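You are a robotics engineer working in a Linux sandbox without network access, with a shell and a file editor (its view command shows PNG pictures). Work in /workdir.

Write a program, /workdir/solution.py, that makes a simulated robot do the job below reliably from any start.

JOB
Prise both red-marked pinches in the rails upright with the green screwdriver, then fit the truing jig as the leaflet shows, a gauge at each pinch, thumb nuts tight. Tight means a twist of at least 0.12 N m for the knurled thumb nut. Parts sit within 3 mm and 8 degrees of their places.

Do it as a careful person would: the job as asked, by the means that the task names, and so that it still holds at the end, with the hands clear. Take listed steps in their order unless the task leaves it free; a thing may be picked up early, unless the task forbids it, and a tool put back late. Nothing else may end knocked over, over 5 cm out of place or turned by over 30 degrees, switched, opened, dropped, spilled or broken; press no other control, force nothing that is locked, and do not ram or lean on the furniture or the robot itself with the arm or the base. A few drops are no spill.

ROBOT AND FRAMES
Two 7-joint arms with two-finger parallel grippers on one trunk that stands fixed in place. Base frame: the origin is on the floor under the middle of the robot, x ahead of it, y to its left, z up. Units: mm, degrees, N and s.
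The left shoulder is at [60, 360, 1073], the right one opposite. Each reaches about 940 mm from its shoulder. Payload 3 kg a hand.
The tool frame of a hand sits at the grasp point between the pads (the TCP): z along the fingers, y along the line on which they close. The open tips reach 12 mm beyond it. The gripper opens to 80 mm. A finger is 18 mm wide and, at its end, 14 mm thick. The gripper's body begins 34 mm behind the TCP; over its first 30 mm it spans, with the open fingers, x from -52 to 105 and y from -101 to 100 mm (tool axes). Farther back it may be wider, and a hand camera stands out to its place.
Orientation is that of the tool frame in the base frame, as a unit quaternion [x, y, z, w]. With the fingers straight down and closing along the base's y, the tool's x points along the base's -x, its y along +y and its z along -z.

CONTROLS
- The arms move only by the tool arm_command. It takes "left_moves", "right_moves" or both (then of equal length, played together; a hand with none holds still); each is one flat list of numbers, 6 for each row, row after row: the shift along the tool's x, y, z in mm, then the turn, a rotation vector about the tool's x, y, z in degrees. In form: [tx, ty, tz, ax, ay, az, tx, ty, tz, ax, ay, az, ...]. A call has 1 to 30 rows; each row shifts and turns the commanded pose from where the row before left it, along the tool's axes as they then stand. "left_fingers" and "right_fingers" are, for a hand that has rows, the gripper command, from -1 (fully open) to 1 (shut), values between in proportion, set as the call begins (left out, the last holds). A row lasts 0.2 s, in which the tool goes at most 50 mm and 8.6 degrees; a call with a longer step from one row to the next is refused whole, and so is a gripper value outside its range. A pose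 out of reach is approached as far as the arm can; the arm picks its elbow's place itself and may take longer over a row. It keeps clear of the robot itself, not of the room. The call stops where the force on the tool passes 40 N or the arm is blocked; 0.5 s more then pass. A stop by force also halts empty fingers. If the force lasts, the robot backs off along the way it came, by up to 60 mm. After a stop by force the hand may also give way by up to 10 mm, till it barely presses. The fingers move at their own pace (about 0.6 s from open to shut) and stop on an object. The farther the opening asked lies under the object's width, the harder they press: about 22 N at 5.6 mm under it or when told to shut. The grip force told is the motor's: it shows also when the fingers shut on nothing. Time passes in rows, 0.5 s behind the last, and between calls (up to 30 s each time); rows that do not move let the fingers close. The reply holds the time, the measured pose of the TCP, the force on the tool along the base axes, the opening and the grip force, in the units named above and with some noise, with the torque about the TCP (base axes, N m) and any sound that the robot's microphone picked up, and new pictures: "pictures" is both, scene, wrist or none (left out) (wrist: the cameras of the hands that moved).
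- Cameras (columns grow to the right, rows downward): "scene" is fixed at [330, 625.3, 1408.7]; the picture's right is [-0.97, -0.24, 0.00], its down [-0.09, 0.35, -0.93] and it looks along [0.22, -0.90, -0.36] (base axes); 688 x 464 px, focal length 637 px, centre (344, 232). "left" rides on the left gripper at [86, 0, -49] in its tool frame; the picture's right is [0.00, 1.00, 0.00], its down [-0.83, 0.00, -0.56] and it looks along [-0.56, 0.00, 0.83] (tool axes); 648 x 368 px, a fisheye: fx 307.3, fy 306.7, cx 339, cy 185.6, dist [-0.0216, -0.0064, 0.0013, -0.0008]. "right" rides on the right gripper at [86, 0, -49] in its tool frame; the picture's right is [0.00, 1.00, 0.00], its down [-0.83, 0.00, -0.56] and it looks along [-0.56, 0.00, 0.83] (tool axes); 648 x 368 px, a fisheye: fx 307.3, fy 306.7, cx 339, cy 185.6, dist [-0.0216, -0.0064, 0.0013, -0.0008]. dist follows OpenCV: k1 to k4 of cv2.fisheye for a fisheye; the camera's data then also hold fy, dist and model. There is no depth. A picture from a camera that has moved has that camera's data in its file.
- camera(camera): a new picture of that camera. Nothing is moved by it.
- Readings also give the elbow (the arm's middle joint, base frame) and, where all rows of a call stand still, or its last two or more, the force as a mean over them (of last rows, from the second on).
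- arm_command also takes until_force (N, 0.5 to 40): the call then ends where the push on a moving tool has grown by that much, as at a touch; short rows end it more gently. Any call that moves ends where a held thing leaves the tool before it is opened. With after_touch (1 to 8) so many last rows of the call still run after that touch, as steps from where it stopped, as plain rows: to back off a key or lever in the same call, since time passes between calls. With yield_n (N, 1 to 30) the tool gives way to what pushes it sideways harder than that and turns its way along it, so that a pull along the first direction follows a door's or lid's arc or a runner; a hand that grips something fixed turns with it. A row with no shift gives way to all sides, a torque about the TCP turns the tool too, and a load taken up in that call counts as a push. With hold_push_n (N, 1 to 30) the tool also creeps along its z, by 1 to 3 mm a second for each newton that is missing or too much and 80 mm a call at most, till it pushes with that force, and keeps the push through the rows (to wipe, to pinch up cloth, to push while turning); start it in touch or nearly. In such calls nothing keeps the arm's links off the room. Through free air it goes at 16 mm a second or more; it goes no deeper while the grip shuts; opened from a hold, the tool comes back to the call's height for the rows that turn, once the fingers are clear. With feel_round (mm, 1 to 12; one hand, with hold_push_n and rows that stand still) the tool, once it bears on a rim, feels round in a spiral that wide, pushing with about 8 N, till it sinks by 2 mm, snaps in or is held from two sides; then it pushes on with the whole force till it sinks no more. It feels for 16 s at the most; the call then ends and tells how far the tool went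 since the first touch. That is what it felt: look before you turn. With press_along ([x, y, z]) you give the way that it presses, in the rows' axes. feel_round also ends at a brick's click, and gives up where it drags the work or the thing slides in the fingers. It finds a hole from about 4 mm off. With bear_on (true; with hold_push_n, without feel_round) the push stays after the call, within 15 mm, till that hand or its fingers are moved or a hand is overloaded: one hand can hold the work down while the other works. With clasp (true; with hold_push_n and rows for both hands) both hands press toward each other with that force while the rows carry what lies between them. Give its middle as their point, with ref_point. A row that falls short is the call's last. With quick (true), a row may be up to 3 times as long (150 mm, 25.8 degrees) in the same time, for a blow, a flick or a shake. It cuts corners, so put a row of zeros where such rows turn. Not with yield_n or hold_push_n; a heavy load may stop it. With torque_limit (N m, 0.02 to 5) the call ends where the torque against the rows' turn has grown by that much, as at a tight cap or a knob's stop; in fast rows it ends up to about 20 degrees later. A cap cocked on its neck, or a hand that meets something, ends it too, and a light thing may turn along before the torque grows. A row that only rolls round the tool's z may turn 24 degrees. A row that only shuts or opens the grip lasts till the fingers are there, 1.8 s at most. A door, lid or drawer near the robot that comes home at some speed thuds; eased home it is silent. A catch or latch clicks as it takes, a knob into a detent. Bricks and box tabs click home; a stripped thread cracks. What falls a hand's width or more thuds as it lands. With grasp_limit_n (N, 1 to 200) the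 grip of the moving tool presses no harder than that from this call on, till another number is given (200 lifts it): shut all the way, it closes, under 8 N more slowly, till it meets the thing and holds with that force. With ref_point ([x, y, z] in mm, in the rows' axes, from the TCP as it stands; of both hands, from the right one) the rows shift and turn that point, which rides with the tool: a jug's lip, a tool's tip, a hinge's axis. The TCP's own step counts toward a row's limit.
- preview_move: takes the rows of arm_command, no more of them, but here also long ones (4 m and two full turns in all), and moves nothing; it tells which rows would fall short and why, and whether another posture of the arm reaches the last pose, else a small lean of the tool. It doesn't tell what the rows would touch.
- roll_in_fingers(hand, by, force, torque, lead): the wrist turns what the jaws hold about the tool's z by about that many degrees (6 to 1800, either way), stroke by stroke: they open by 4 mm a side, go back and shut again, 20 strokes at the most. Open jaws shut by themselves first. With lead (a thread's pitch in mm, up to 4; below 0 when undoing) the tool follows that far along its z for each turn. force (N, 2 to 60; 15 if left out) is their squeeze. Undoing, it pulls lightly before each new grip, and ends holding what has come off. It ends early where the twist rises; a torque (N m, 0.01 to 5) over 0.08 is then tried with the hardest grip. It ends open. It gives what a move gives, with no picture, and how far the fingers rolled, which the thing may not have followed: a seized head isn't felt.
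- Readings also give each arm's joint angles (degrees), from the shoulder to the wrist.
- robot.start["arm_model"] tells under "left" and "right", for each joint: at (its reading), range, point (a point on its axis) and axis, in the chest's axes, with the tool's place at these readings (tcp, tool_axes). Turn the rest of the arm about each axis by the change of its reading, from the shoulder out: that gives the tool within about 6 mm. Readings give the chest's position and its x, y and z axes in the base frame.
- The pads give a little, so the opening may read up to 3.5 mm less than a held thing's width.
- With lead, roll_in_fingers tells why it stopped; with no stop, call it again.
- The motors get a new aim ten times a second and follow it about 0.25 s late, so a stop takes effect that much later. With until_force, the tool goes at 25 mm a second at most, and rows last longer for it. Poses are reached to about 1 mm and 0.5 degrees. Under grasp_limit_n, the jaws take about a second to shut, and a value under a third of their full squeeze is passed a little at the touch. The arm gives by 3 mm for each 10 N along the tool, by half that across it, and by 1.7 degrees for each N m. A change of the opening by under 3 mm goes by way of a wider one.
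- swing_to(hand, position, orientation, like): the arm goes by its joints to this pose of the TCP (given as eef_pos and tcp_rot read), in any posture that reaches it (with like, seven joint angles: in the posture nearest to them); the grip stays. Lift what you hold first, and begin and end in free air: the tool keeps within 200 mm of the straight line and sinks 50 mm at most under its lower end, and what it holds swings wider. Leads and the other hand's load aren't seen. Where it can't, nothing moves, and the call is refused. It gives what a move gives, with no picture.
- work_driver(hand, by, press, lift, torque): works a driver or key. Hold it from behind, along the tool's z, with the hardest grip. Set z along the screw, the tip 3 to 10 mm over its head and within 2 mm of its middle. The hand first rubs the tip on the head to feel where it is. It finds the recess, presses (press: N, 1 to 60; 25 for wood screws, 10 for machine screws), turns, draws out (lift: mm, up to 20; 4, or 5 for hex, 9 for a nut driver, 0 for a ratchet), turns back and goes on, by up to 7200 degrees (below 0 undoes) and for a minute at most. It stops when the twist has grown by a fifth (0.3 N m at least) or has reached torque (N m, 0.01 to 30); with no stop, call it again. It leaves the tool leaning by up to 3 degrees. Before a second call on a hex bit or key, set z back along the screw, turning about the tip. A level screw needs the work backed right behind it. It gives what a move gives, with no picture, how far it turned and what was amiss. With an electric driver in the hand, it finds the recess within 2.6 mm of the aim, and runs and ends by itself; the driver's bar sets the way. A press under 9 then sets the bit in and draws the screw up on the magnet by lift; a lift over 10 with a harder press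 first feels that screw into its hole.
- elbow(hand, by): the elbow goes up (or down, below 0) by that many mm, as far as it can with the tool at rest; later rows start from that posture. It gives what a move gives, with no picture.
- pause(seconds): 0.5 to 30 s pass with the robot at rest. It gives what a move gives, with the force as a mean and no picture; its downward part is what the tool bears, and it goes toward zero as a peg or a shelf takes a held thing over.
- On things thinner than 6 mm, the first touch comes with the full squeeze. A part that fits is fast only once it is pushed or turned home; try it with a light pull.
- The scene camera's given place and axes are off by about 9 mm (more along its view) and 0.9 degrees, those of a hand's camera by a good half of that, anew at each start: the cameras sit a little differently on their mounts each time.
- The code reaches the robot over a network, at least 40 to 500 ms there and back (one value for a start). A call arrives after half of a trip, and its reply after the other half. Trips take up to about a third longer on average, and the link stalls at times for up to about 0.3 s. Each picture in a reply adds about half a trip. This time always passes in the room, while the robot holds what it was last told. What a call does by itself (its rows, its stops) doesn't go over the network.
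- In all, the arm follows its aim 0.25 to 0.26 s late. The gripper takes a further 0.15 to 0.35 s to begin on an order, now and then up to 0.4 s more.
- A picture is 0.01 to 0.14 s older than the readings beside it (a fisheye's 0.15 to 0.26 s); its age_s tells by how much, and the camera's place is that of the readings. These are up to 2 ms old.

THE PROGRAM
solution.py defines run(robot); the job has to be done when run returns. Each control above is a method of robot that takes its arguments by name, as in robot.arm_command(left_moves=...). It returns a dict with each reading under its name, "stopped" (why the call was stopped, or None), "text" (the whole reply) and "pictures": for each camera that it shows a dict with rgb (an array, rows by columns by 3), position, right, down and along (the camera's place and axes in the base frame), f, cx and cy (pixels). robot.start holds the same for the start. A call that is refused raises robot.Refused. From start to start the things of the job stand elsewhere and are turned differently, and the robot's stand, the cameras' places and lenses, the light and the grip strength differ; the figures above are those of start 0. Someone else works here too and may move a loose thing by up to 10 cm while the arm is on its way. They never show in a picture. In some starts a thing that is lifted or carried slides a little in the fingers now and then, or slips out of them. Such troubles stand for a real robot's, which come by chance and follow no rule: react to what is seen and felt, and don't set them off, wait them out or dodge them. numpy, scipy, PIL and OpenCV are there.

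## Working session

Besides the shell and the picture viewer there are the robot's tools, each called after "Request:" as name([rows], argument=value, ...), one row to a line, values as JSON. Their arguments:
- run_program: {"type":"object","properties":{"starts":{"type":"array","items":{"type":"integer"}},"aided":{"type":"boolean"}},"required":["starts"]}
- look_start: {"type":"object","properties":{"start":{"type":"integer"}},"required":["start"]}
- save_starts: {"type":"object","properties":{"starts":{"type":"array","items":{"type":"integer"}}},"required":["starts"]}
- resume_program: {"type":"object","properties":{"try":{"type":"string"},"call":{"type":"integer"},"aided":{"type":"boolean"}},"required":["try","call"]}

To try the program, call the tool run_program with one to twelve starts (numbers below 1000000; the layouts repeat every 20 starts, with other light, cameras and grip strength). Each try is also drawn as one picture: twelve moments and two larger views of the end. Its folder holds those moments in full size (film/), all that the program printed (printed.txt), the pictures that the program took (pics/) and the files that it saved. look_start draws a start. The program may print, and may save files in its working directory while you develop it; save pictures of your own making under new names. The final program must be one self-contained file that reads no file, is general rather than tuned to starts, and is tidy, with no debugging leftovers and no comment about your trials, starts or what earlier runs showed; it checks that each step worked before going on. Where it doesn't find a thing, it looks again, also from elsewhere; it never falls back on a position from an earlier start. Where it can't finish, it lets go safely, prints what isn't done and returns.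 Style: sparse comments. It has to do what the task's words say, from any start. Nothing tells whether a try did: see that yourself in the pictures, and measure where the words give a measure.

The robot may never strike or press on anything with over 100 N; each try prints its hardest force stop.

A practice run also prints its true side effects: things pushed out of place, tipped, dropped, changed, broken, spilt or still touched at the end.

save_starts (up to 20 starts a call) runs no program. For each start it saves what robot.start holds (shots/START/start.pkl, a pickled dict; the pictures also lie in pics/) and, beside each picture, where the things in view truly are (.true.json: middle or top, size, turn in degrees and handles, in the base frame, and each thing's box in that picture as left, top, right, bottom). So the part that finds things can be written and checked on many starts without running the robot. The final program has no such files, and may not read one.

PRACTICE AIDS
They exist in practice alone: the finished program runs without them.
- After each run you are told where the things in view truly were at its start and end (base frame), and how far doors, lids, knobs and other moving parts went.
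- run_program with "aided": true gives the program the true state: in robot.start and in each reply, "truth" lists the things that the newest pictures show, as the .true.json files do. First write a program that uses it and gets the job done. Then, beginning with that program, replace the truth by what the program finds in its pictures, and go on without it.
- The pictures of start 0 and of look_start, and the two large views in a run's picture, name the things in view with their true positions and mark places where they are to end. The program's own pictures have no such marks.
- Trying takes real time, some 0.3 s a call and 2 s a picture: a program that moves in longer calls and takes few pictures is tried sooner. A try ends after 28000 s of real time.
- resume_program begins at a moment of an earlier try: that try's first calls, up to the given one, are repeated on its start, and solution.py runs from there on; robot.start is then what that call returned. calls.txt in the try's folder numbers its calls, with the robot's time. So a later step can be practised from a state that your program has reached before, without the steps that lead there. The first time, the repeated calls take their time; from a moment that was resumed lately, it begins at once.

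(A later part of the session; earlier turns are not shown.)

```bash
cd /workdir; cat src/e_cal.py src/f_shape.py src/g_things.py
```

```text
# ---------------------------------------------------------------- calibration

STRIPES = grid([-25, 25], [-85, 85], [0])


def yellowness(shot):
    return shot.rgb @ np.float32([0.5, 0.5, -1])


def stripe_spots(shot, plate):
    """Pairs of a stripe's middle on the plate and its pixel, for the stripes in plain view."""
    xs, ys = steps(-55, 55, 0.5), steps(-135, 135, 0.5)
    r, g, b = np.moveaxis(shot.plan(shot.rgb, plate, xs, ys), -1, 0)
    mask = ((r + g) / 2 - b > 0.13 * (r + g + b) + 8) & (g > 0.68 * r)
    _, _, stats, middles = cv2.connectedComponentsWithStats(mask.astype(np.uint8))
    for (_, _, length, width, area), (column, row) in zip(stats[1:], middles[1:]):
        spot = np.array([xs[0] + row / 2, ys[0] + column / 2, 0])
        stripe = STRIPES[np.argmin(np.linalg.norm(STRIPES - spot, axis=1))]
        if 68 < length < 96 and width < 24 and 600 < area < 1400:
            yield stripe, shot.project(plate(spot))


def stripe_edges(spread):
    along = [[s * (3 + spread), t, 0, s, 0, 0] for s in (-1, 1) for t in np.linspace(-17, 17, 7)]
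    ends = [[t, s * (20 + spread), 0, 0, s, 0] for s in (-1, 1) for t in (-1.5, 0, 1.5)]
    edges = np.array(along + ends)
    return (STRIPES[:, None] + edges[:, :3]).reshape(-1, 3), np.tile(edges[:, 3:], (4, 1))


def measure_stripes(shot, plate):
    """Where the stripes' edges truly lie in the picture: which were seen, pixels and normals."""
    P, N = stripe_edges(0)
    uv = shot.project(plate(P))
    t = unit(shot.project(plate(P + 0.1 * np.cross(N, Z))) - uv)
    n = np.c_[t[:, 1], -t[:, 0]]
    n *= np.sign(((shot.project(plate(P + 0.1 * N)) - uv) * n).sum(1))[:, None]
    across = uv[:, None] + np.linspace(-3.5, 3.5, 29)[:, None] * n[:, None]
    v = sample(yellowness(shot), across)
    inner, outer = v[:, :3].mean(1), v[:, -3:].mean(1)
    shift = ((v.mean(1) - outer) / np.maximum(inner - outer, 1) - 0.5) * 7.25
    seen = (inner > 35) & (outer < -0.06 * inner) & (np.abs(shift) < 2) & shot.shows(plate(P))
    return seen, uv + n * shift[:, None], n


def calibrate(shots, plate):
    """Fits the cameras' mounts and the plate's pose to the plate's yellow stripes."""
    arms = list(dict.fromkeys(s.arm for s in shots))
    x = np.r_[plate.p, heading(plate.R[:, 0]), 0, np.concatenate([a.mount for a in arms])]

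    def seen_at(x, shot, points):
        mount = x[5:].reshape(-1, 6)[arms.index(shot.arm)]
        return shot.project(flat_pose(*x[:4])(points), shot.mounted(mount))

    def spot_errors(x):
        return [seen_at(x, s, stripe) - uv for s, stripe, uv in found]

    def edge_errors(x):
        P = stripe_edges(x[4])[0]
        return [((seen_at(x, s, P) - uv) * n).sum(1)[seen] for s, seen, uv, n in found]

    for errors in (spot_errors, spot_errors, edge_errors, edge_errors):
        if errors is spot_errors:
            found = [(s, *pair) for s in shots for pair in stripe_spots(s, plate)]
        else:
            found = [(s, *measure_stripes(s, plate)) for s in shots]
        prior = np.r_[0, 0, 0, 0, 1, np.tile([0.03] * 3 + [0.5] * 3, len(arms))]
        fit = least_squares(lambda x: np.concatenate(errors(x) + [x * prior]), x, loss='soft_l1', f_scale=0.3)
        x, plate = fit.x, flat_pose(*fit.x[:4])
        for arm, mount in zip(arms, x[5:].reshape(-1, 6)):
            arm.mount = mount
        for shot in shots:
            shot.remount()
    views = [sum(s.arm is arm and seen.sum() > 15 for s, seen, _, _ in found) for arm in arms]
    return plate, min(views) >= 4 and np.median(np.abs(fit.fun)) < 0.3


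def balance_colours(arm, shots, plate):
    """Takes the colour cast out of an arm's pictures, by the grey of the mat round the plate."""
    mat = plate(grid([-120, -95, -70, 70], steps(-140, 140, 10), [-12]))
    shots = [shot for shot in shots if shot.arm is arm]
    seen = np.vstack([sample(shot.rgb, shot.project(mat[shot.worth(mat) > 0])) for shot in shots]) + 1
    arm.balance = np.float32(np.median(seen.mean(1, keepdims=True) / seen, 0))
    for shot in shots:
        shot.maps = {}


# ---------------------------------------------------------------- shapes and their fit to pictures

def best_fit(fits):
    return max(fits, key=lambda fit: fit[0])


class Shape:
    """Samples of a thing's edges (point, tangent, two face normals, rounded) and coloured faces.

    outline names a colour that must end at the thing's outline; a curved thing isn't matched to long lines.
    """

    def __init__(self, outline=None, curved=False):
        self.lines = np.zeros((0, 13), np.float32)
        self.faces, self.outline, self.curved = {}, outline, curved

    def line(self, P, T, A, B, rounded=False):
        rows = np.hstack([*np.broadcast_arrays(P, T, A, B), np.full((len(P), 1), rounded)])
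        self.lines = np.vstack([self.lines, rows]).astype(np.float32)

    def face(self, colour, P, N, weight=1.0):
        rows = np.hstack([*np.broadcast_arrays(P, N), np.full((len(P), 1), weight)])
        self.faces[colour] = np.vstack([self.faces.get(colour, rows[:0]), rows]).astype(np.float32)

    def circle(self, radius, z, up, count, middle=(0, 0), outer=False):
        out = spokes(count)
        self.line(out * radius + [*middle, z], np.cross(Z, out), Z * up, out if outer else Z * up)

    def drum(self, radius, low, high, count, colour, bevel=0.0):
        out = spokes(count)
        for z, up in ((low, -1), (high, 1)):
            self.circle(radius - bevel, z, up, count, outer=True)
        for z in (0.7 * low + 0.3 * high, 0.3 * low + 0.7 * high):
            self.line(out * radius + Z * z, Z, out @ turn(Z, 180 / count), out @ turn(Z, -180 / count), True)
        self.face(colour, out[::2] * radius + Z * (low + high) / 2, out[::2])

    def box(self, low, high, step, colour, hidden=None, paint=None):
        """A box, less its side whose normal is hidden; paint is the spacing of its colour samples."""
        bounds, E = np.array([low, high], float), np.eye(3)
        inner = lambda k, gap: (lambda v: (v[1:] + v[:-1]) / 2)(steps(*bounds[:, k], gap))
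        sides = [(k, s, E[k] * (2 * s - 1)) for k in range(3) for s in (0, 1)]
        sides = [side for side in sides if hidden is None or side[2] @ hidden < 1]
        for (i, s, A), (j, t, B) in itertools.combinations(sides, 2):
            if i != j:
                k = 3 - i - j
                self.line(E[i] * bounds[s, i] + E[j] * bounds[t, j] + np.outer(inner(k, step), E[k]), E[k], A, B)
        for i, s, N in sides:
            self.face(colour, grid(*[[bounds[s, i]] if k == i else inner(k, paint or 2 * step) for k in range(3)]), N)

    def fit(self, p, R, shots, blur=0):
        """For each pose, how well edges and colours agree with the shots, each from 0 to 1."""
        totals = np.zeros((6, len(p)))
        P, T, A, B, rounded = np.split(self.lines, [3, 6, 9, 12], axis=1)
        for shot in shots:
            Q = (shot.eye.R.T @ R).astype(np.float32)
            t = shot.eye.local(p).astype(np.float32)
            eye = -np.einsum('hi,hij->hj', t, Q)
            facing = lambda P, N: (eye @ N.T - (P * N).sum(1)) / np.linalg.norm(eye, axis=1, keepdims=True)
            moved = lambda V: (Q.reshape(-1, 3) @ V.T).reshape(len(p), 3, -1).transpose(0, 2, 1)
            a, b = facing(P, A), facing(P, B)
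            plain = np.where(rounded.T > 0, a * b < 0, ramp(np.maximum(a, b), 0.03, 0.4))
            h, k = np.nonzero(plain)
            points = moved(P)[h, k] + t[h]
            uv = shot.pixels(points)
            dx, dy = (shot.pixels(points + 0.5 * moved(T)[h, k]) - uv).T
            c, s = sample(shot.edges(blur, self.curved), uv).T
            length = dx * dx + dy * dy + 1e-9
            weight = np.sqrt(length) * plain[h, k]
            totals[0] += np.bincount(h, weight * (c * (dy * dy - dx * dx) - 2 * s * dx * dy) / length, len(p))
            totals[1] += np.bincount(h, weight, len(p))
            for colour, rows in self.faces.items():
                plain = ramp(facing(rows[:, :3], rows[:, 3:6]), 0, 0.6)
                h, k = np.nonzero(plain)
                value = sample(shot.colour(colour), shot.pixels(moved(rows[:, :3])[h, k] + t[h])) / 255
                weight = rows[k, 6] * plain[h, k]
                totals[2] += np.bincount(h, value * weight, len(p))
                totals[3] += np.bincount(h, np.maximum(weight, 0), len(p))
            if self.outline:
                h, k = np.nonzero(a * b < 0)
                value = sample(shot.colour(self.outline), shot.pixels(moved(P + 3.5 * unit(A + B))[h, k] + t[h])) / 255
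                totals[4] += np.bincount(h, value, len(p))
                totals[5] += np.bincount(h, None, len(p))
        edge, inside, outside = totals[::2] / (totals[1::2] + 1e-6)
        return edge, inside - outside if self.faces else np.ones(len(p))

    def score(self, p, R, shots, blur=0):
        parts = [self.fit(p[i:i + 1500], R[i:i + 1500], shots, blur) for i in range(0, len(p), 1500)]
        edge, colour = np.hstack(parts)
        return edge + 0.6 * (colour - 1)

    def refine(self, pose, shots, spread, blurs=(2, 2, 1, 1, 1, 0, 0, 0, 0, 0), count=120, axes=np.eye(3)):
        """Climbs from the pose to a better one; spread is the first step along and about each of the axes."""
        random = np.random.default_rng(0)
        mean, scatter = np.zeros(6), np.diag(np.square(spread, dtype=float))
        poses = lambda D: (pose.p + D[:, :3] @ axes.T, turn(D[:, 3:] @ axes.T, 1) @ pose.R)
        for blur in blurs:
            D = random.multivariate_normal(np.zeros(6), scatter, count)
            best = D[np.argsort(-self.score(*poses(mean + D), shots, blur))[:count // 8]]
            mean, scatter = mean + best.mean(0), 0.3 * scatter + 0.7 * best.T @ best / len(best)
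        p, R = poses(mean[None])
        return self.score(p, R, shots)[0], Pose(p[0], R[0])

    def search(self, places, turns, shots, spread, tries=3, blur=2):
        """The best fit that grows from any of the places in any of the turns."""
        p, R = np.repeat(places, len(turns), 0), np.tile(turns, (len(places), 1, 1))
        scores = self.score(p, R, shots, blur).reshape(len(places), len(turns))
        starts = [Pose(places[scores[:, k].argmax()], turns[k]) for k in np.argsort(-scores.max(0))[:tries]]
        fits = [self.refine(s, shots, spread, (blur, 2, 1, 1, 0), 80) for s in starts]
        return self.refine(best_fit(fits)[1], shots, np.array(spread) / 3, (1, 0, 0, 0, 0, 0))


def yaw_turns(angles):
    return np.array([turn(Z, a) for a in angles])


# ---------------------------------------------------------------- the things of the job
# The plate's frame has its origin on top of the plate, midway between the studs, and y along the rails.

MAT, WALL = -12.0, -580.0
RAIL_TOP = 17.5
STUD_TOP = 47.0
STUDS = np.array([[-23.0, 0, 0], [23.0, 0, 0]])
PINCH = 85.0
PITCH, TIGHT = 1.25, 0.2
BOARD = np.array([85.0, 68.0, 19.0])
TRAY = np.array([222.0, 332.0, 10.5])
POST = np.array([19.0, 19.0, 108.0])
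DRIVER_LENGTH, SHAFT_LENGTH, HANDLE_MIDDLE = 205.0, 100.0, 155.0


def halo(shape, colour, half, z, gap, step):
    """Samples round a rectangle where its colour should have ended."""
    P = box_points([-half[0] - gap, -half[1] - gap, z], [half[0] + gap, half[1] + gap, z], step)
    shape.face(colour, P[(np.abs(P[:, :2]) > half[:2]).any(1)], Z, -1)


def plate_shape():
    shape = Shape()
    shape.box([-45, -140, MAT], [45, 140, 0], 25, 'blue', -Z, 300)
    shape.faces.clear()
    shape.face('blue', grid([-38, 38], steps(-135, 135, 20), [0]), Z)
    shape.face('blue', grid([-22, 22], [-135, 135], [0]), Z, 3)
    halo(shape, 'blue', np.array([45, 140]), MAT, 10, 20)
    return shape


def board_shape():
    shape = Shape()
    shape.box(BOARD * [-1, -1, 0], BOARD, 12, 'wood', -Z, 25)
    halo(shape, 'wood', BOARD, BOARD[2], 20, 30)
    return shape


def tray_shape():
    shape = Shape()
    for k, s in itertools.product((0, 1), (-1, 1)):
        out, along = np.eye(3)[k] * s, np.eye(3)[1 - k]
        P = out * TRAY[k] + np.outer(steps(-TRAY[1 - k], TRAY[1 - k], 15), along)
        shape.line(P, along, -out, -out)
        shape.line(P + 8 * out + TRAY[2] * Z, along, Z, Z)
        shape.face('green', P + 4 * out + TRAY[2] * Z, Z)
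    return shape


def leaflet_sheet(up, across):
    u = grid(up, across)
    return np.c_[u[:, 0] * 193 / 328, u[:, 1], u[:, 0] * 265 / 328]


def leaflet_shape():
    """The sheet on its easel; the origin is the middle of its foot."""
    shape, rise = Shape(), leaflet_sheet([1.0], [0.0])[0]
    front = np.cross(rise, Y)
    shape.line(leaflet_sheet([2.0], steps(-205, 205, 15)), Y, Z, Z)
    shape.line(leaflet_sheet(steps(10, 150, 15), [-210, 210]), rise, front, front)
    shape.face('white', leaflet_sheet([6.0], steps(-200, 200, 20)), front)
    shape.face('white', leaflet_sheet(steps(10, 130, 20), [-205, 205]), front)
    shape.face('white', leaflet_sheet([0.0], steps(-200, 200, 20)) - 12 * X, Z, -1)
    shape.face('white', leaflet_sheet(steps(0, 40, 8), [-225, 225]), Z, -1)
    return shape


def stand_shape():
    """The stand with the screwdriver in it; the origin is on the mat."""
    shape = Shape()
    shape.box(POST * [-1, -1, 0] + 6 * Z, POST, 10, 'wood', -Z)
    shape.line(np.vstack([grid([30], steps(-25, 25, 10), [6]), grid([-30], steps(-25, 25, 10), [6])]), Y, Z, Z)
    shape.line(np.vstack([grid(steps(-25, 25, 10), [30], [6]), grid(steps(-25, 25, 10), [-30], [6])]), X, Z, Z)
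    out = spokes(8) @ turn(Z, 22.5)
    for z in steps(148, 198, 8):
        shape.line(out * 15 + Z * z, Z, out @ turn(Z, 22.5), out @ turn(Z, -22.5), True)
    for z in (118, 138, 163, 188, 203):
        shape.face('green', spokes(8) * 10 + Z * z, spokes(8))
    return shape


def handle_shape():
    """The screwdriver's outline, however it is rolled; the origin is the middle of its handle."""
    shape, out = Shape('green'), spokes(16)
    for z in steps(12, 202, 7):
        radius = np.interp(z, [99, 100, 107, 120, 140, 195, 205], [3.5, 9, 12.5, 10.5, 14.5, 14.5, 10])
        shape.line(out * radius + Z * (z - HANDLE_MIDDLE), Z, out @ turn(Z, 11.25), out @ turn(Z, -11.25), True)
    shape.circle(10, DRIVER_LENGTH - HANDLE_MIDDLE, 1, 16, outer=True)
    for z in steps(105, 201, 12):
        shape.face('green', spokes(8) * 9 + Z * (z - HANDLE_MIDDLE), spokes(8))
    return shape


class Kind:
    """A kind of part. Its frame lies in the middle of what the fingers grip, with z up when it is fitted."""

    def __init__(self, name, count, half, colour, least, hole=0.0, bevel=0.0):
        self.name, self.count, self.half, self.least = name, count, np.array(half, float), least
        self.round, self.boxes = half[0] == half[1], np.array([[-self.half, self.half]])
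        self.shape = Shape(colour if colour in ('brass', 'red') else None, colour == 'black')
        x, y, z = half
        if self.round:
            self.shape.drum(x, -z, z, 24, colour, bevel)
            for up in (-1, 1):
                self.shape.circle(hole, z * up, up, 16)
            self.cloud = drum_points(x, -z, z)
        else:
            self.cloud = box_points(-self.half, self.half, 2.5)
        self.body = self.cloud

    def paint_ends(self, colour, radius):
        for up in (-1, 1):
            self.shape.face(colour, spokes(12) * radius + Z * up * self.half[2], Z * up)


def make_kinds():
    spacer = Kind('spacer', 4, (10, 10, 4), 'black', 0.27, 6.0, 0.25)
    spacer.paint_ends('black', 8.1)

    nut = Kind('thumb nut', 2, (11, 11, 7.5), 'brass', 0.05, 4.5, 0.6)
    nut.paint_ends('brass', 7.7)

    roller = Kind('roller', 2, (17.5, 17.5, 5.5), 'steel', 0.2, 6.0)
    roller.paint_ends('red', 11.8)
    roller.paint_ends('red', 12.2)
    for radius, up in itertools.product((9.0, 14.0), (-1, 1)):
        roller.shape.circle(radius, 5.5 * up, up, 20)

    gauge = Kind('gauge', 2, (20, 8, 7), 'brass', 0.17)
    gauge.shape.box([-19.7, -7.7, -6.3], [19.7, 7.7, 7.1], 4, 'brass')
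    tongue = Shape()
    tongue.box([-19.7, -2.8, -19.7], [19.7, 2.8, -7], 4, 'brass', Z)
    for rows in (tongue.lines[:, 6:9], tongue.lines[:, 9:12], tongue.faces['brass'][:, 3:6]):
        rows[:, 2] -= 0.8 * np.abs(rows[:, 1])
    gauge.shape.lines = np.vstack([gauge.shape.lines, tongue.lines])
    gauge.shape.face('brass', tongue.faces['brass'][:, :3], tongue.faces['brass'][:, 3:6])
    gauge.boxes = np.vstack([gauge.boxes, [([-20, -3, -20], [20, 3, -7])]])
    gauge.cloud = np.vstack([box_points(*box, 2.5) for box in gauge.boxes])

    bridge = Kind('bridge', 1, (36, 12, 4.5), 'red', 0.4)
    for up, side in itertools.product((-1, 1), (-1, 1)):
        bridge.shape.line(grid(steps(-27, 27, 4), [12 * side], [4.5 * up]), X, Z * up, Y * side)
        bridge.shape.line(grid([36 * side], [-3, 0, 3], [4.5 * up]), Y, Z * up, X * side)
        bridge.shape.circle(4.4, 4.5 * up, up, 12, (23 * side, 0))
        bridge.shape.face('red', grid([-32, -14, -5, 5, 14, 32], [6 * side], [4.5 * up]), Z * up)
        bridge.shape.face('red', grid(up * np.array([6, 18]), [12 * side], [0]), Y * side)
    return spacer, roller, nut, gauge, bridge


def make_driver():
    """The screwdriver's frame lies at its tip, with z up the shaft and x across the blade."""
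    driver = Kind('screwdriver', 1, (15, 15, DRIVER_LENGTH / 2), 'green', 0.3)
    driver.boxes = np.array([([-4, -4, 0], [4, 4, SHAFT_LENGTH]), ([-14, -14, SHAFT_LENGTH], [14, 14, DRIVER_LENGTH])])
    driver.cloud = np.vstack([box_points(*box, 3) for box in driver.boxes])
    driver.shape, out = Shape(), spokes(24)
    for z in steps(32, SHAFT_LENGTH - 5, 5):
        driver.shape.line(out * 3.5 + Z * z, Z, out @ turn(Z, 7.5), out @ turn(Z, -7.5), True)
    for x, y in grid([-1, 1], [-1, 1]):
        z = steps(1, 25, 2)
        edge = np.c_[np.full(len(z), 4 * x), y * (0.4 + z / 9), z]
        driver.shape.line(edge, unit(edge[1] - edge[0]), X * x, Y * y, True)
    driver.shape.line(grid([-2.5, 0, 2.5], [0], [0]), X, Y, -Y)
    return driver


KINDS = SPACER, ROLLER, NUT, GAUGE, BRIDGE = make_kinds()
DRIVER, HANDLE = make_driver(), handle_shape()
FLIP = Pose([0, 0, 0], turn(X, 180))


class Part:
    """A part; if it is sided, its upper side is known, and its z points there."""

    def __init__(self, kind, pose, score=0.0):
        self.kind, self.pose, self.score = kind, pose, score
        self.sided, self.fitted, self.threaded, self.askew = kind is GAUGE, False, False, False
        self.steady = self.misses = self.width = 0

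    @property
    def up(self):
        return self.pose.R[:, 2] * (1 if self.sided or self.pose.R[2, 2] >= 0 else -1)

    @property
    def margin(self):
        return self.score - self.kind.least

    def points(self):
        return self.pose(self.kind.cloud)
```

```bash
cd /workdir; cat src/h_site.py src/i_bench.py
```

```text
# ---------------------------------------------------------------- the work place

PLATE_BOXES = np.array([([-45, -140, MAT], [45, 140, 0]),
                        ([-10, -132, 0], [10, 132, 3]), ([-5, -132, 0], [5, 132, RAIL_TOP]),
                        ([-18.5, PINCH - 21, 0], [-6, PINCH + 21, 17]), ([6, -PINCH - 21, 0], [18.5, 21 - PINCH, 17])])


def plate_points():
    stud = np.vstack([drum_points(5.7, 0, 27), drum_points(4, 27, STUD_TOP)])
    screws = [drum_points(4, 0, 1) + p for p in grid([-33, 33], [-128, 128], [0])]
    return np.vstack([box_points(*box, 2.5) for box in PLATE_BOXES] + [stud + p for p in STUDS] + screws)


def board_points():
    pegs = [(5, -63, y) for y in (-49, -16.3, 16.3, 49)]
    pegs += [(r, x, y) for r, x in ((5, -20.5), (3, 22)) for y in (-35, 35)]
    return np.vstack([box_points(BOARD * [-1, -1, 0], BOARD, 2.5)] +
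                     [drum_points(r, 0, 6) + [x, y, BOARD[2]] for r, x, y in pegs])


def tray_points():
    x, y, z = TRAY
    return np.vstack([box_points(*b, 3) * [s, s, 1] for s in (-1, 1)
                      for b in (([x, -y, 0], [x + 8, y, z]), ([-x, y, 0], [x, y + 8, z]))])


def leaflet_points():
    sheet = leaflet_sheet(steps(0, 328, 6), steps(-211, 211, 6))
    back = [grid(steps(0, 200, 6), steps(-211, 211, 6), [6]), grid([200], steps(-211, 211, 8), steps(0, 260, 8))]
    return np.vstack([sheet] + back)


def stand_points():
    return np.vstack([box_points([-30, -30, 0], [30, 30, 6], 2.5), box_points(POST * [-1, -1, 0], POST, 3)])


CLOUDS = {'plate': plate_points(), 'board': board_points(), 'tray': tray_points(),
          'leaflet': leaflet_points(), 'stand': stand_points(), 'driver': DRIVER.cloud}
SHAPES = {'plate': plate_shape(), 'board': board_shape(), 'tray': tray_shape(),
          'leaflet': leaflet_shape(), 'stand': stand_shape()}
STOWED = Pose([0, 0, 8])


class Site:
    """What is known of the bench: the poses of its fixed things, and the parts."""

    def __init__(self):
        self.fixed, self.parts, self.suspects, self.dismissed = {}, [], [], []

    @property
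    def plate(self):
        return self.fixed['plate']

    @property
    def floor(self):
        return self.plate.p[2] + MAT

    def lacks(self, kind):
        return sum(part.kind is kind for part in self.parts) < kind.count

    def dismissals(self, part):
        """How often a close look has shown no such part there."""
        return sum(other.kind is part.kind and clash(part, other) for other in self.dismissed)

    def points(self, without=None):
        clouds = [pose(CLOUDS[name]) for name, pose in self.fixed.items()]
        return np.vstack(clouds + [part.points() for part in self.parts if part is not without])

    def level(self, points):
        """The height of the flat support under the points."""
        on = lambda name, half: (np.abs(self.fixed[name].local(points)[..., :2]) < half).all(-1)
        return self.floor - MAT * on('plate', [45, 140]) + BOARD[2] * on('board', BOARD[:2])

    def worth(self, shot, points):
        """The worth of a view, unless the plate, the board or the stand hides the points or comes close to it."""
        worth = shot.worth(points)
        for name, half in (('plate', [45, 140, 8]), ('board', BOARD + 8 * Z), ('stand', POST)):
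            a, b = self.fixed[name].local(points), self.fixed[name].local(shot.eye.p)
            t = (np.outer([-1, 1], half)[:, None] - a) / (b - a + 1e-9)
            enters, leaves = t.min(0).max(1), t.max(0).min(1)
            worth[(0 < enters) & (enters < leaves)] *= 0.1
        return worth

    def misfit(self, part):
        """How far the part's body would reach into its support or the rails, or hover over everything."""
        inner, P = part.pose(part.kind.body * (1 - 2 / part.kind.half)), part.points()
        sunk = [-box_distance(self.plate.local(inner), *box).min() for box in PLATE_BOXES]
        feet = P[P[:, 2] < P[:, 2].min() + 3] if slope(part.up) > 45 else P
        others = Space(self.points(part), 0, 0).within(part.pose.p - 50, part.pose.p + 50).points
        gap = min((feet[:, 2] - self.level(feet)).min(), cKDTree(others).query(feet)[0].min())
        return max(0, (self.level(inner) - inner[:, 2]).max(), 2 * max(sunk), gap - 2)

    def spots(self, step, inset=8):
        """Places all over the supports, where a part might lie."""
        x, y = TRAY[:2] - inset
        P = self.fixed['tray'](grid(steps(-x, x, step), steps(-y, y, step), [0]))
        behind = self.fixed['leaflet'].local(P)
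        P = P[(behind[:, 0] < 0) | (np.abs(behind[:, 1]) > 210)]
        P[:, 2] = self.level(P)
        return P


# ---------------------------------------------------------------- finding the parts

ANY_TURN = [turn(Z, a) @ turn(Y, b) @ turn(X, c)
            for a, b, c in grid(range(0, 180, 20), [-45, -22, 0, 22, 45, 90], range(0, 360, 24))]


def best_views(site, shots, point, count, size=15):
    worths = np.array([site.worth(shot, point[None])[0] * shot.shows(point + size * spokes(4)).all() for shot in shots])
    return [shots[i] for i in np.argsort(-worths)[:count] if worths[i] > 0]


def votes(site, shots, places, measure):
    """The mean of measure(shot, places) over the shots, each by its worth."""
    total, weight = np.zeros(len(places)), np.full(len(places), 0.2)
    for shot in shots:
        worth = site.worth(shot, places)
        seen = worth > 0.1
        if seen.any():
            total[seen] += worth[seen] * measure(shot, places[seen])
            weight[seen] += worth[seen]
    return total / weight


def peaks(places, values, least, apart, count):
    order = np.argsort(-values)[:(values > least).sum()]
    while len(order) and count:
        yield places[order[0]]
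        order, count = order[np.linalg.norm(places[order, :2] - places[order[0], :2], axis=1) > apart], count - 1


def colour_votes(site, shots, places, colour):
    patch = 6 * np.vstack([spokes(6), [0, 0, 0]])
    share = lambda shot, P: sample(shot.colour(colour), shot.project(P[:, None] + patch)).mean(1) / 255
    return votes(site, shots, places, share)


def ring_votes(site, shots, places):
    ring = Shape(curved=True)
    for up, (radius, count) in itertools.product((1, -1), ((10, 12), (6, 8))):
        ring.circle(radius, 4 * up, up, count)
        ring.face('black', spokes(2) * 8 + 4 * up * Z, Z * up)
    return votes(site, shots, places, lambda shot, P: ring.score(P, np.tile(np.eye(3), (len(P), 1, 1)), [shot], 1))


def clutter_votes(site, shots, places):
    """How busy all the shots are where nothing is known to be."""
    known = site.points()
    free = cKDTree(known[known[:, 2] > site.level(known) + 0.5, :2]).query(places[:, :2])[0] > 4
    return free * votes(site, shots, places, lambda shot, P: np.log1p(100 * sample(shot.clutter(), shot.project(P))))


def blob_middle(places, values, start, radius):
    for _ in range(5):
        near = np.linalg.norm(places[:, :2] - start[:2], axis=1) < radius
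        start = np.average(places[near], 0, values[near] ** 2 + 1e-9)
    return start


def tilts(angle, count, sweep=360):
    return [turn(Z, a) @ turn(X, angle) for a in np.arange(count) * sweep / count]


def leans(angle):
    return [turn(axis, angle) for axis in spokes(8)]


def rests(kind, on_board):
    """The ways in which a part can lie on a flat support: its turns, and the height of its middle."""
    if kind.round:
        return [(tilts(0, 1), kind.half[2]), (tilts(90, 12, 180), kind.half[0])]
    if kind is BRIDGE:
        return [(tilts(0, 18, 180), kind.half[2]), (tilts(90, 18, 180), kind.half[1])]
    upright = tilts(0, 18, 180)
    return [(upright, 20), (tilts(90, 30), 8), (tilts(180, 18, 180), 7)] + ([(upright, 7)] if on_board else [])


def fit_part(site, kind, near, shots, reach=6):
    """The part of this kind that best explains what the shots show near the point."""
    places = near + grid(steps(-reach, reach, 3), steps(-reach, reach, 3), [0])
    places[:, 2] = site.level(places)

    def best(places, turns, spread, tries, blur=2):
        score, pose = kind.shape.search(places, np.array(turns), shots, spread, tries, blur)
        return Part(kind, pose, score - 0.04 * min(8, site.misfit(Part(kind, pose))))

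    on_board = places[:, 2].max() > site.plate.p[2] + 1
    fits = [best(places + Z * height, turns, [1.5, 1.5, 0, 0, 0, 5], 2) for turns, height in rests(kind, on_board)]
    resting = max(fits, key=lambda part: part.score)
    raised = np.vstack([places + Z * (kind.half[2] + z) for z in (3, 8, 13, 18)])
    turns = tilts(20, 6) + tilts(40, 10) + tilts(65, 12) if kind.round else [R @ resting.pose.R for R in leans(25)]
    fits = [best(raised, [resting.pose.R] + turns, [1.5, 1.5, 2, 6, 6, 5], 3)]
    if not kind.round and -0.2 < max(resting.margin, fits[0].margin) < 0.12:
        fits.append(best(raised[::2], ANY_TURN, [2, 2, 2, 7, 7, 7], 6, 3))
    leaning = max(fits, key=lambda part: part.score)
    return leaning if leaning.score > resting.score + (0.05 if kind.round else 0.12) else resting


def clash(a, b):
    near = b.pose.local(a.pose(a.kind.cloud * 0.6))
    return box_distance(near, -0.7 * b.kind.half, 0.7 * b.kind.half).min() < 0


def contested(site, part, shots, known=None):
    """Whether another part that takes the same room explains the shots as well."""
    rivals = [other for other in site.parts if other is not known and clash(part, other)]
    margin = lambda other: other.kind.shape.refine(other.pose, shots, [1, 1, 1, 2, 2, 2])[0] - other.kind.least
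    return any(other.fitted or other.kind is part.kind or margin(other) > min(part.margin, 0.1) for other in rivals)


def find_parts(site, shots, wanted, spots):
    """Adds the parts that the shots show over the spots, as far as their kinds are wanted and not complete."""
    short = lambda kind: kind in wanted and site.lacks(kind)
    tried = []

    def follow_up(places, values, least, kinds, count=25, sure=0.02):
        for peak, kind in itertools.product(peaks(places, values, least, 12, count), kinds):
            middle = peak if kind is SPACER else blob_middle(places, values, peak, kind.half[0] + 4)
            taken = any(np.linalg.norm((part.points() - peak)[:, :2], axis=1).min() < 7 for part in site.parts)
            if taken or not short(kind) or any(k is kind and np.hypot(*(p - middle)[:2]) < 4 for k, p in tried):
                continue
            tried.append((kind, middle))
            views = best_views(site, shots, middle, 3, kind.half[0])
            part = len(views) > 1 and fit_part(site, kind, middle, views)
            if part and part.margin > -0.15 and site.dismissals(part) < 2 and not contested(site, part, views):
                (site.parts if part.margin > sure else site.suspects).append(part)

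    places = np.vstack([spots[::2] + 9 * Z, spots[::2] + 22 * Z])
    for colour, least, kinds in (('red', 0.3, (BRIDGE, ROLLER)), ('brass', 0.5, (GAUGE, NUT))):
        if any(map(short, kinds)):
            follow_up(places, colour_votes(site, shots, places, colour), least, kinds)
    if short(SPACER):
        follow_up(spots + 4 * Z, ring_votes(site, shots, spots + 4 * Z), 0.18, [SPACER])
    if any(map(short, KINDS)):
        follow_up(spots + 11 * Z, clutter_votes(site, shots, spots + 11 * Z), 1.5, KINDS, 20, 0.1)


# ---------------------------------------------------------------- getting about and looking

# For the left arm: the point on the plate to aim at, the hand's yaw, pitch and roll, and the distance.
CALIBRATION_VIEWS = [(30, 80, 30, -10, 0, 200), (-60, 120, 0, 10, -25, 260), (-60, -80, -60, -10, -25, 230),
                     (-60, 0, -150, -20, 0, 200), (-30, 120, -150, 45, 0, 230), (-60, -120, -200, 34, 25, 230)]


def view_turn(ray, yaw):
    """The hand's turn at this yaw that has the camera look against the ray, if there is one."""
    forward, aside, up = ray @ turn(Z, yaw)
    pitch = 26 + math.degrees(math.atan2(forward, up))
    return hand_turn(yaw, min(pitch, 40)) if abs(aside) < 0.55 and -55 < pitch < 57 else None


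def find_plate(shot):
    """The plate as one camera sees it, by its known size: score and pose."""
    places, turns = grid(steps(300, 750, 12), steps(-300, 250, 12), [0]), yaw_turns(steps(-30, 30, 10))
    return best_fit(SHAPES['plate'].search(places + z * Z, turns, [shot], [6, 6, 10, 0, 0, 4], 2, 3)
                    for z in shot.tool.p[2] - steps(250, 410, 20))


class Bench(Site):
    def __init__(self, robot):
        super().__init__()
        self.arms = self.left, self.right = Arm(robot, 'left'), Arm(robot, 'right')
        self.surveyed, self.last_seen = False, {}
        self.failed, self.used_spots = [], []

    def failures(self, tool):
        """How often the hand has failed at about this pose."""
        return sum(np.linalg.norm(tool([20 * X, 20 * Y]) - past([20 * X, 20 * Y])) < 8 for past in self.failed)

    def visits(self, spots):
        """How often a part has lately been laid down near the spots."""
        return sum(np.linalg.norm((spots - used)[..., :2], axis=-1) < 20 for used in self.used_spots[-3:])

    def other(self, arm):
        return self.right if arm is self.left else self.left

    def space(self, arm=None, without=None):
        """The obstacles, with the hand that isn't the given arm's. Till the survey is over, all stay well above."""
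        points = [self.points(without)] + ([self.other(arm).points()] if arm else [])
        return Space(np.vstack(points), self.floor + (0 if self.surveyed else 45), self.plate.p[1] + WALL)

    def routes(self, arm, goal):
        """Clear ways to the goal: straight up, across, perhaps nearer to the robot, and straight down."""
        space, ends = self.space(arm), (arm.tool, goal)
        lowest, farthest = min(end.p[2] for end in ends), max(end.p[0] for end in ends)
        for rise, pull in sorted(grid([0, 30, 60, 100, 150, 210, 280, 340], [0, 90, 180]), key=sum):
            raised = [end.shifted(Z * max(0, lowest + rise - end.p[2])) for end in ends]
            stops = [raised[0], *[end.shifted(X * min(0, farthest - pull - end.p[0])) for end in raised], raised[1]]
            path = [pose for a, b in zip(stops, stops[1:]) for pose in arm.between(a, b, 20, 8)]
            if all(arm.strain(pose) < 1.15 and arm.gap(space, pose, 14) >= 14 for pose in path[::-1]):
                stops = [b for a, b in zip([ends[0]] + stops, stops + [goal]) if not np.allclose(a([X, Y]), b([X, Y]))]
                if arm.manages(space, arm.through(stops)):
                    yield stops

    def travel(self, arm, goal):
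        """Tells whether the hand got to the goal; None if the arm has no way there."""
        arm.raise_elbow()
        for stops in itertools.islice(self.routes(arm, goal), 5):
            if not stops or arm.reaches(stops):
                stopped = stops and arm.follow(stops, still=3, step=30 if arm.load else 45)
                if not stopped or 'blocked' not in stopped:
                    return bool(not stopped and np.linalg.norm(arm.tool.p - goal.p) < 12)
                break
        note('no route', arm.side, goal.p - self.plate.p, arm.split(goal)[0][3:], round(arm.strain(goal), 2), arm.read('joint angles'))
        return None

    def unwind(self, arm):
        """Lifts the hand clear of everything, and swings the arm back to its rest and its first posture."""
        if arm.load and arm.load.kind is DRIVER:
            return False
        above = arm.tool.shifted(Z * max(0, arm.rest.p[2] - arm.tool.p[2]))
        if not any(self.travel(arm, above.shifted(share * (arm.rest.p - above.p))) for share in (0, 0.25, 0.5)):
            arm.follow([above], step=20)
        done = arm.tool.p[2] > arm.rest.p[2] - 60 and arm.swing_to_rest()
        note('unwind', arm.side, done, arm.read('joint angles'), arm.reading['stopped'])
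        return done

    def go(self, arm, goal):
        arrived = self.travel(arm, goal)
        return self.unwind(arm) and self.travel(arm, goal) if arrived is None else arrived

    def park(self, arm):
        if np.linalg.norm(arm.tool.p - arm.rest.p) > 20 and not self.go(arm, arm.rest):
            arm.follow([arm.tool.shifted(Z * max(0, arm.rest.p[2] - arm.tool.p[2])), arm.rest], step=20)

    def use(self, arm):
        self.park(self.other(arm))
        return arm

    def nearer_arm(self, point):
        return self.left if point[1] > 60 else self.right

    def look(self, arm, point, taken=(), slants=(28,), distances=(150, 200), without=None):
        """A picture of the point, from another side than those taken, or None."""
        space, blockers, now = self.space(arm), self.space(arm, without), arm.split(arm.tool)[0][6]
        options = []
        for rank, slant in enumerate(slants):
            for ray in [turn(Z, a) @ turn(Y, slant) @ Z for a in range(0, 360, 30 if slant else 360)]:
                cost = rank + 6 * (1 - blockers.line_gap(point + 20 * ray, point + distances[0] * ray, 14) / 14)
                cost += sum(6 * ramp(unit(shot.eye.p - point) @ ray, 0.65, 0.95) for shot in taken)
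                for yaw, distance in grid(now + np.arange(-180, 180, 30), distances):
                    R = view_turn(ray, yaw)
                    if R is not None:
                        tool = Pose(point + distance * ray - R @ LENS, R)
                        options.append((cost + distance / 50 + arm.effort(tool), tool))
        tools = (tool for _, tool in sorted(options, key=lambda option: option[0]))
        free = (tool for tool in tools if arm.strain(tool) < 0.95 and arm.gap(space, tool, 15, 80) >= 15)
        for count, tool in enumerate(itertools.islice(free, 7)):
            if (self.go if count == 3 else self.travel)(arm, tool):
                return arm.shoot()

    def looks(self, arm, point, count, taken=(), **how):
        shots = list(taken)
        for _ in range(count):
            shots += filter(None, [self.look(arm, point, shots, **how)])
        return shots

    def overview(self):
        """Finds the plate, the leaflet and the stand roughly, from high above."""
        for x, y, pitch in ((370, 0, 15), (400, 120, 0), (300, -120, 25)):
            shots = []
            for arm, side in ((self.right, -260), (self.left, 130)):
                if arm is self.left or y:
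                    self.other(arm).follow([self.other(arm).rest])
                arm.follow([Pose([arm.shoulder[0] + x, side + y, arm.rest.p[2]], hand_turn(0, pitch))], still=3)
                shots.append(arm.shoot())
            (_, second), (score, self.fixed['plate']) = (find_plate(shot) for shot in shots)
            turns = self.plate.R @ yaw_turns(steps(-20, 20, 5))
            behind = self.on_mat(steps(50, 230, 8), steps(-150, 150, 12))
            around = self.on_mat(steps(-140, 300, 8), steps(-350, 320, 8))
            scores = [score, self.locate('leaflet', behind, turns, shots[1:]),
                      self.locate('stand', around, self.plate.R[None], shots[1:])]
            note('overview', np.round(scores, 2), self.plate.p, second.p)
            if min(scores) > 0 and np.linalg.norm(second.p - self.plate.p) < 40:
                self.fixed['driver'] = self.fixed['stand'] @ STOWED
                return shots
        raise Trouble('the plate, the leaflet and the screwdriver were not all found')

    def on_mat(self, xs, ys):
        return self.plate(grid(xs, ys, [MAT]))

    def locate(self, name, places, turns, shots):
        score, self.fixed[name] = SHAPES[name].search(places, turns, shots, [6, 6, 0, 0, 0, 4])
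        return score

    def relocate(self, name, shots, doubt):
        pose = Pose([*self.fixed[name].p[:2], self.floor], self.fixed[name].R)
        score, self.fixed[name] = SHAPES[name].refine(pose, shots, [doubt, doubt, 0, 0, 0, doubt / 3])
        note('relocate', name, round(score, 2), self.plate.local(self.fixed[name].p), round(heading(self.fixed[name].R[:, 0]), 1))
        return score

    def locate_board(self, shots):
        places = self.on_mat(steps(-80, 220, 10), steps(-300, 250, 10))
        self.locate('board', places, self.plate.R @ yaw_turns(steps(-20, 20, 10)), shots)

    def check_board(self, shots):
        for _ in range(2):
            if self.relocate('board', best_views(self, shots, self.fixed['board'](BOARD[2] * Z), 5, 70), 5) > 0.25:
                return
            self.locate_board(shots)
        raise Trouble('the parts board was not found')

    def calibrate(self, arm, shots):
        """Adds views of the plate to the shots, and fits the plate and the cameras to them."""
        for attempt in range(3):
            for x, y, yaw, pitch, roll, distance in CALIBRATION_VIEWS:
                R = turn(Z, (yaw + 15 * attempt) * arm.sign) @ turn(X, roll * arm.sign) @ hand_turn(0, pitch)
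                tool = Pose(self.plate([x, y * arm.sign, 0]) - R @ (GAZE * distance + LENS), R)
                if arm.gap(self.space(arm), tool, 20) >= 20 and self.go(arm, tool):
                    shots.append(arm.shoot())
            stripes, good = calibrate([shot for shot in shots if shot.arm is arm or shot.arm.mount.any()], self.plate)
            note('calibrate', arm.side, good, stripes.p, heading(stripes.R[:, 0]), arm.mount)
            if good:
                correction = stripes.shifted(-0.8 * Z) @ self.plate.inverse()
                self.fixed = {name: correction @ pose for name, pose in self.fixed.items()}
                return balance_colours(arm, shots, self.plate)
        raise Trouble('the %s camera could not be calibrated on the plate' % arm.side)

    def sweep(self, arms, spots, **how):
        """Pictures from above of all the spots that are nearer to one of these arms."""
        shots = []
        for arm in arms:
            left = [spot for spot in spots if self.nearer_arm(spot) is arm]
            while left:
                spot = left.pop(np.argmin(np.linalg.norm(np.array(left) - arm.tool.p, axis=1)))
                shots += self.looks(self.use(arm), spot, 1, **{'slants': (0, 20), 'distances': (210, 260), **how})
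        return shots

    def survey(self):
        """Finds the fixed things exactly, and the parts."""
        shots = self.overview()
        self.calibrate(self.left, shots)
        self.locate('tray', self.on_mat(steps(0, 160, 5), steps(-100, 60, 5)), self.plate.R[None], shots[1:])
        self.locate_board(shots[:2])
        views = self.looks(self.left, self.fixed['stand'](110 * Z), 3, slants=(40,), distances=(230, 280))
        self.relocate('stand', views, 5)
        self.relocate('leaflet', shots[1:], 5)
        self.fixed['driver'] = self.fixed['stand'] @ STOWED
        shots += self.sweep([self.left], self.spots(125, 40))
        self.calibrate(self.use(self.right), shots)
        shots += self.sweep([self.right], self.spots(125, 40))
        self.relocate('stand', views, 1)
        self.relocate('leaflet', shots, 2)
        self.relocate('tray', shots, 3)
        self.check_board(shots)
        self.fixed['driver'], self.surveyed = self.fixed['stand'] @ STOWED, True
        find_parts(self, shots, KINDS, self.spots(2.2))
        report(self, shots)
        for kind in KINDS:
            if self.lacks(kind):
                self.follow_suspects(kind)

    def inspect(self, arm, part):
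        """Looks at a part closely and renews its pose; forgets it if it isn't there."""
        plain = slope(part.up) < 3 and part.margin > 0.1
        shots = self.looks(self.use(arm), part.pose.p, 2 if plain else 3, without=part)
        if len(shots) < 2:
            return True
        seen = fit_part(self, part.kind, part.pose.p, shots, 6 if plain else 9)
        score, pose = part.kind.shape.refine(part.pose, shots, [1, 1, 1, 2, 2, 2])
        if score > seen.score + 0.15 and self.misfit(Part(part.kind, pose)) < 2:
            seen = Part(part.kind, pose, score)
        note('inspect', part.kind.name, arm.side, self.plate.local(seen.pose.p), round(slope(seen.pose.R[:, 2])), round(seen.score, 2), check(seen, shots))
        if seen.margin < 0.04 * part.misses - 0.02 or contested(self, seen, shots, part):
            note('  forget', keep(shots, 'forget', part.pose))
            self.parts.remove(part)
            self.dismissed.append(part)
            return False
        part.steady = part.steady + 1 if np.linalg.norm(seen.pose.p - part.pose.p) < 3 else 0
        flipped = part.kind.round and seen.pose.R[:, 2] @ part.pose.R[:, 2] < 0
        part.pose, part.score = seen.pose @ FLIP if flipped else seen.pose, seen.score
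        return True

    def follow_suspects(self, kind):
        """Looks closely at the likeliest of the doubtful finds; tells whether one was a part."""
        suspects = sorted((part for part in self.suspects if part.kind is kind), key=lambda part: -part.margin)
        self.suspects = [part for part in self.suspects if part.kind is not kind]
        known = lambda part: any(other.kind is kind and clash(part, other) for other in self.parts)
        for part in itertools.islice((part for part in suspects if not known(part) and not self.dismissals(part)), 4):
            self.parts.append(part)
            if self.inspect(self.nearer_arm(part.pose.p), part):
                return True
        return False

    def pick_out(self, kind, shots, spots):
        """Tells whether the shots, or a closer look, show one more part of this kind."""
        count = len(self.parts)
        find_parts(self, shots, [kind], spots)
        note('search', kind.name, len(shots), [(self.plate.local(p.pose.p), round(p.score, 2)) for p in self.parts[count:] + self.suspects], keep(shots, 'search', self.plate))
        return len(self.parts) > count or self.follow_suspects(kind)

    def search_round(self, kind, point):
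        near = lambda P, limit: P[np.linalg.norm((P - point)[:, :2], axis=1) < limit]
        point = np.r_[point[:2], self.level(point)]
        shots = self.looks(self.use(self.nearer_arm(point)), point, 3, distances=(210, 260))
        if self.pick_out(kind, shots, near(self.spots(2.2), 110)):
            return True
        shots += self.sweep(self.arms, near(self.spots(90, 20), 130))
        return self.pick_out(kind, shots, near(self.spots(2.2), 220))

    def search(self, kind):
        if self.follow_suspects(kind):
            return
        for slant, step in ((0, 110), (25, 110), (40, 90)):
            shots = self.sweep(self.arms, self.spots(step, 20), slants=(slant, 20))
            self.check_board(shots)
            if self.pick_out(kind, shots, self.spots(2.2)):
                return
            self.dismissed = []
        raise Trouble('a %s was not found' % kind.name)
```

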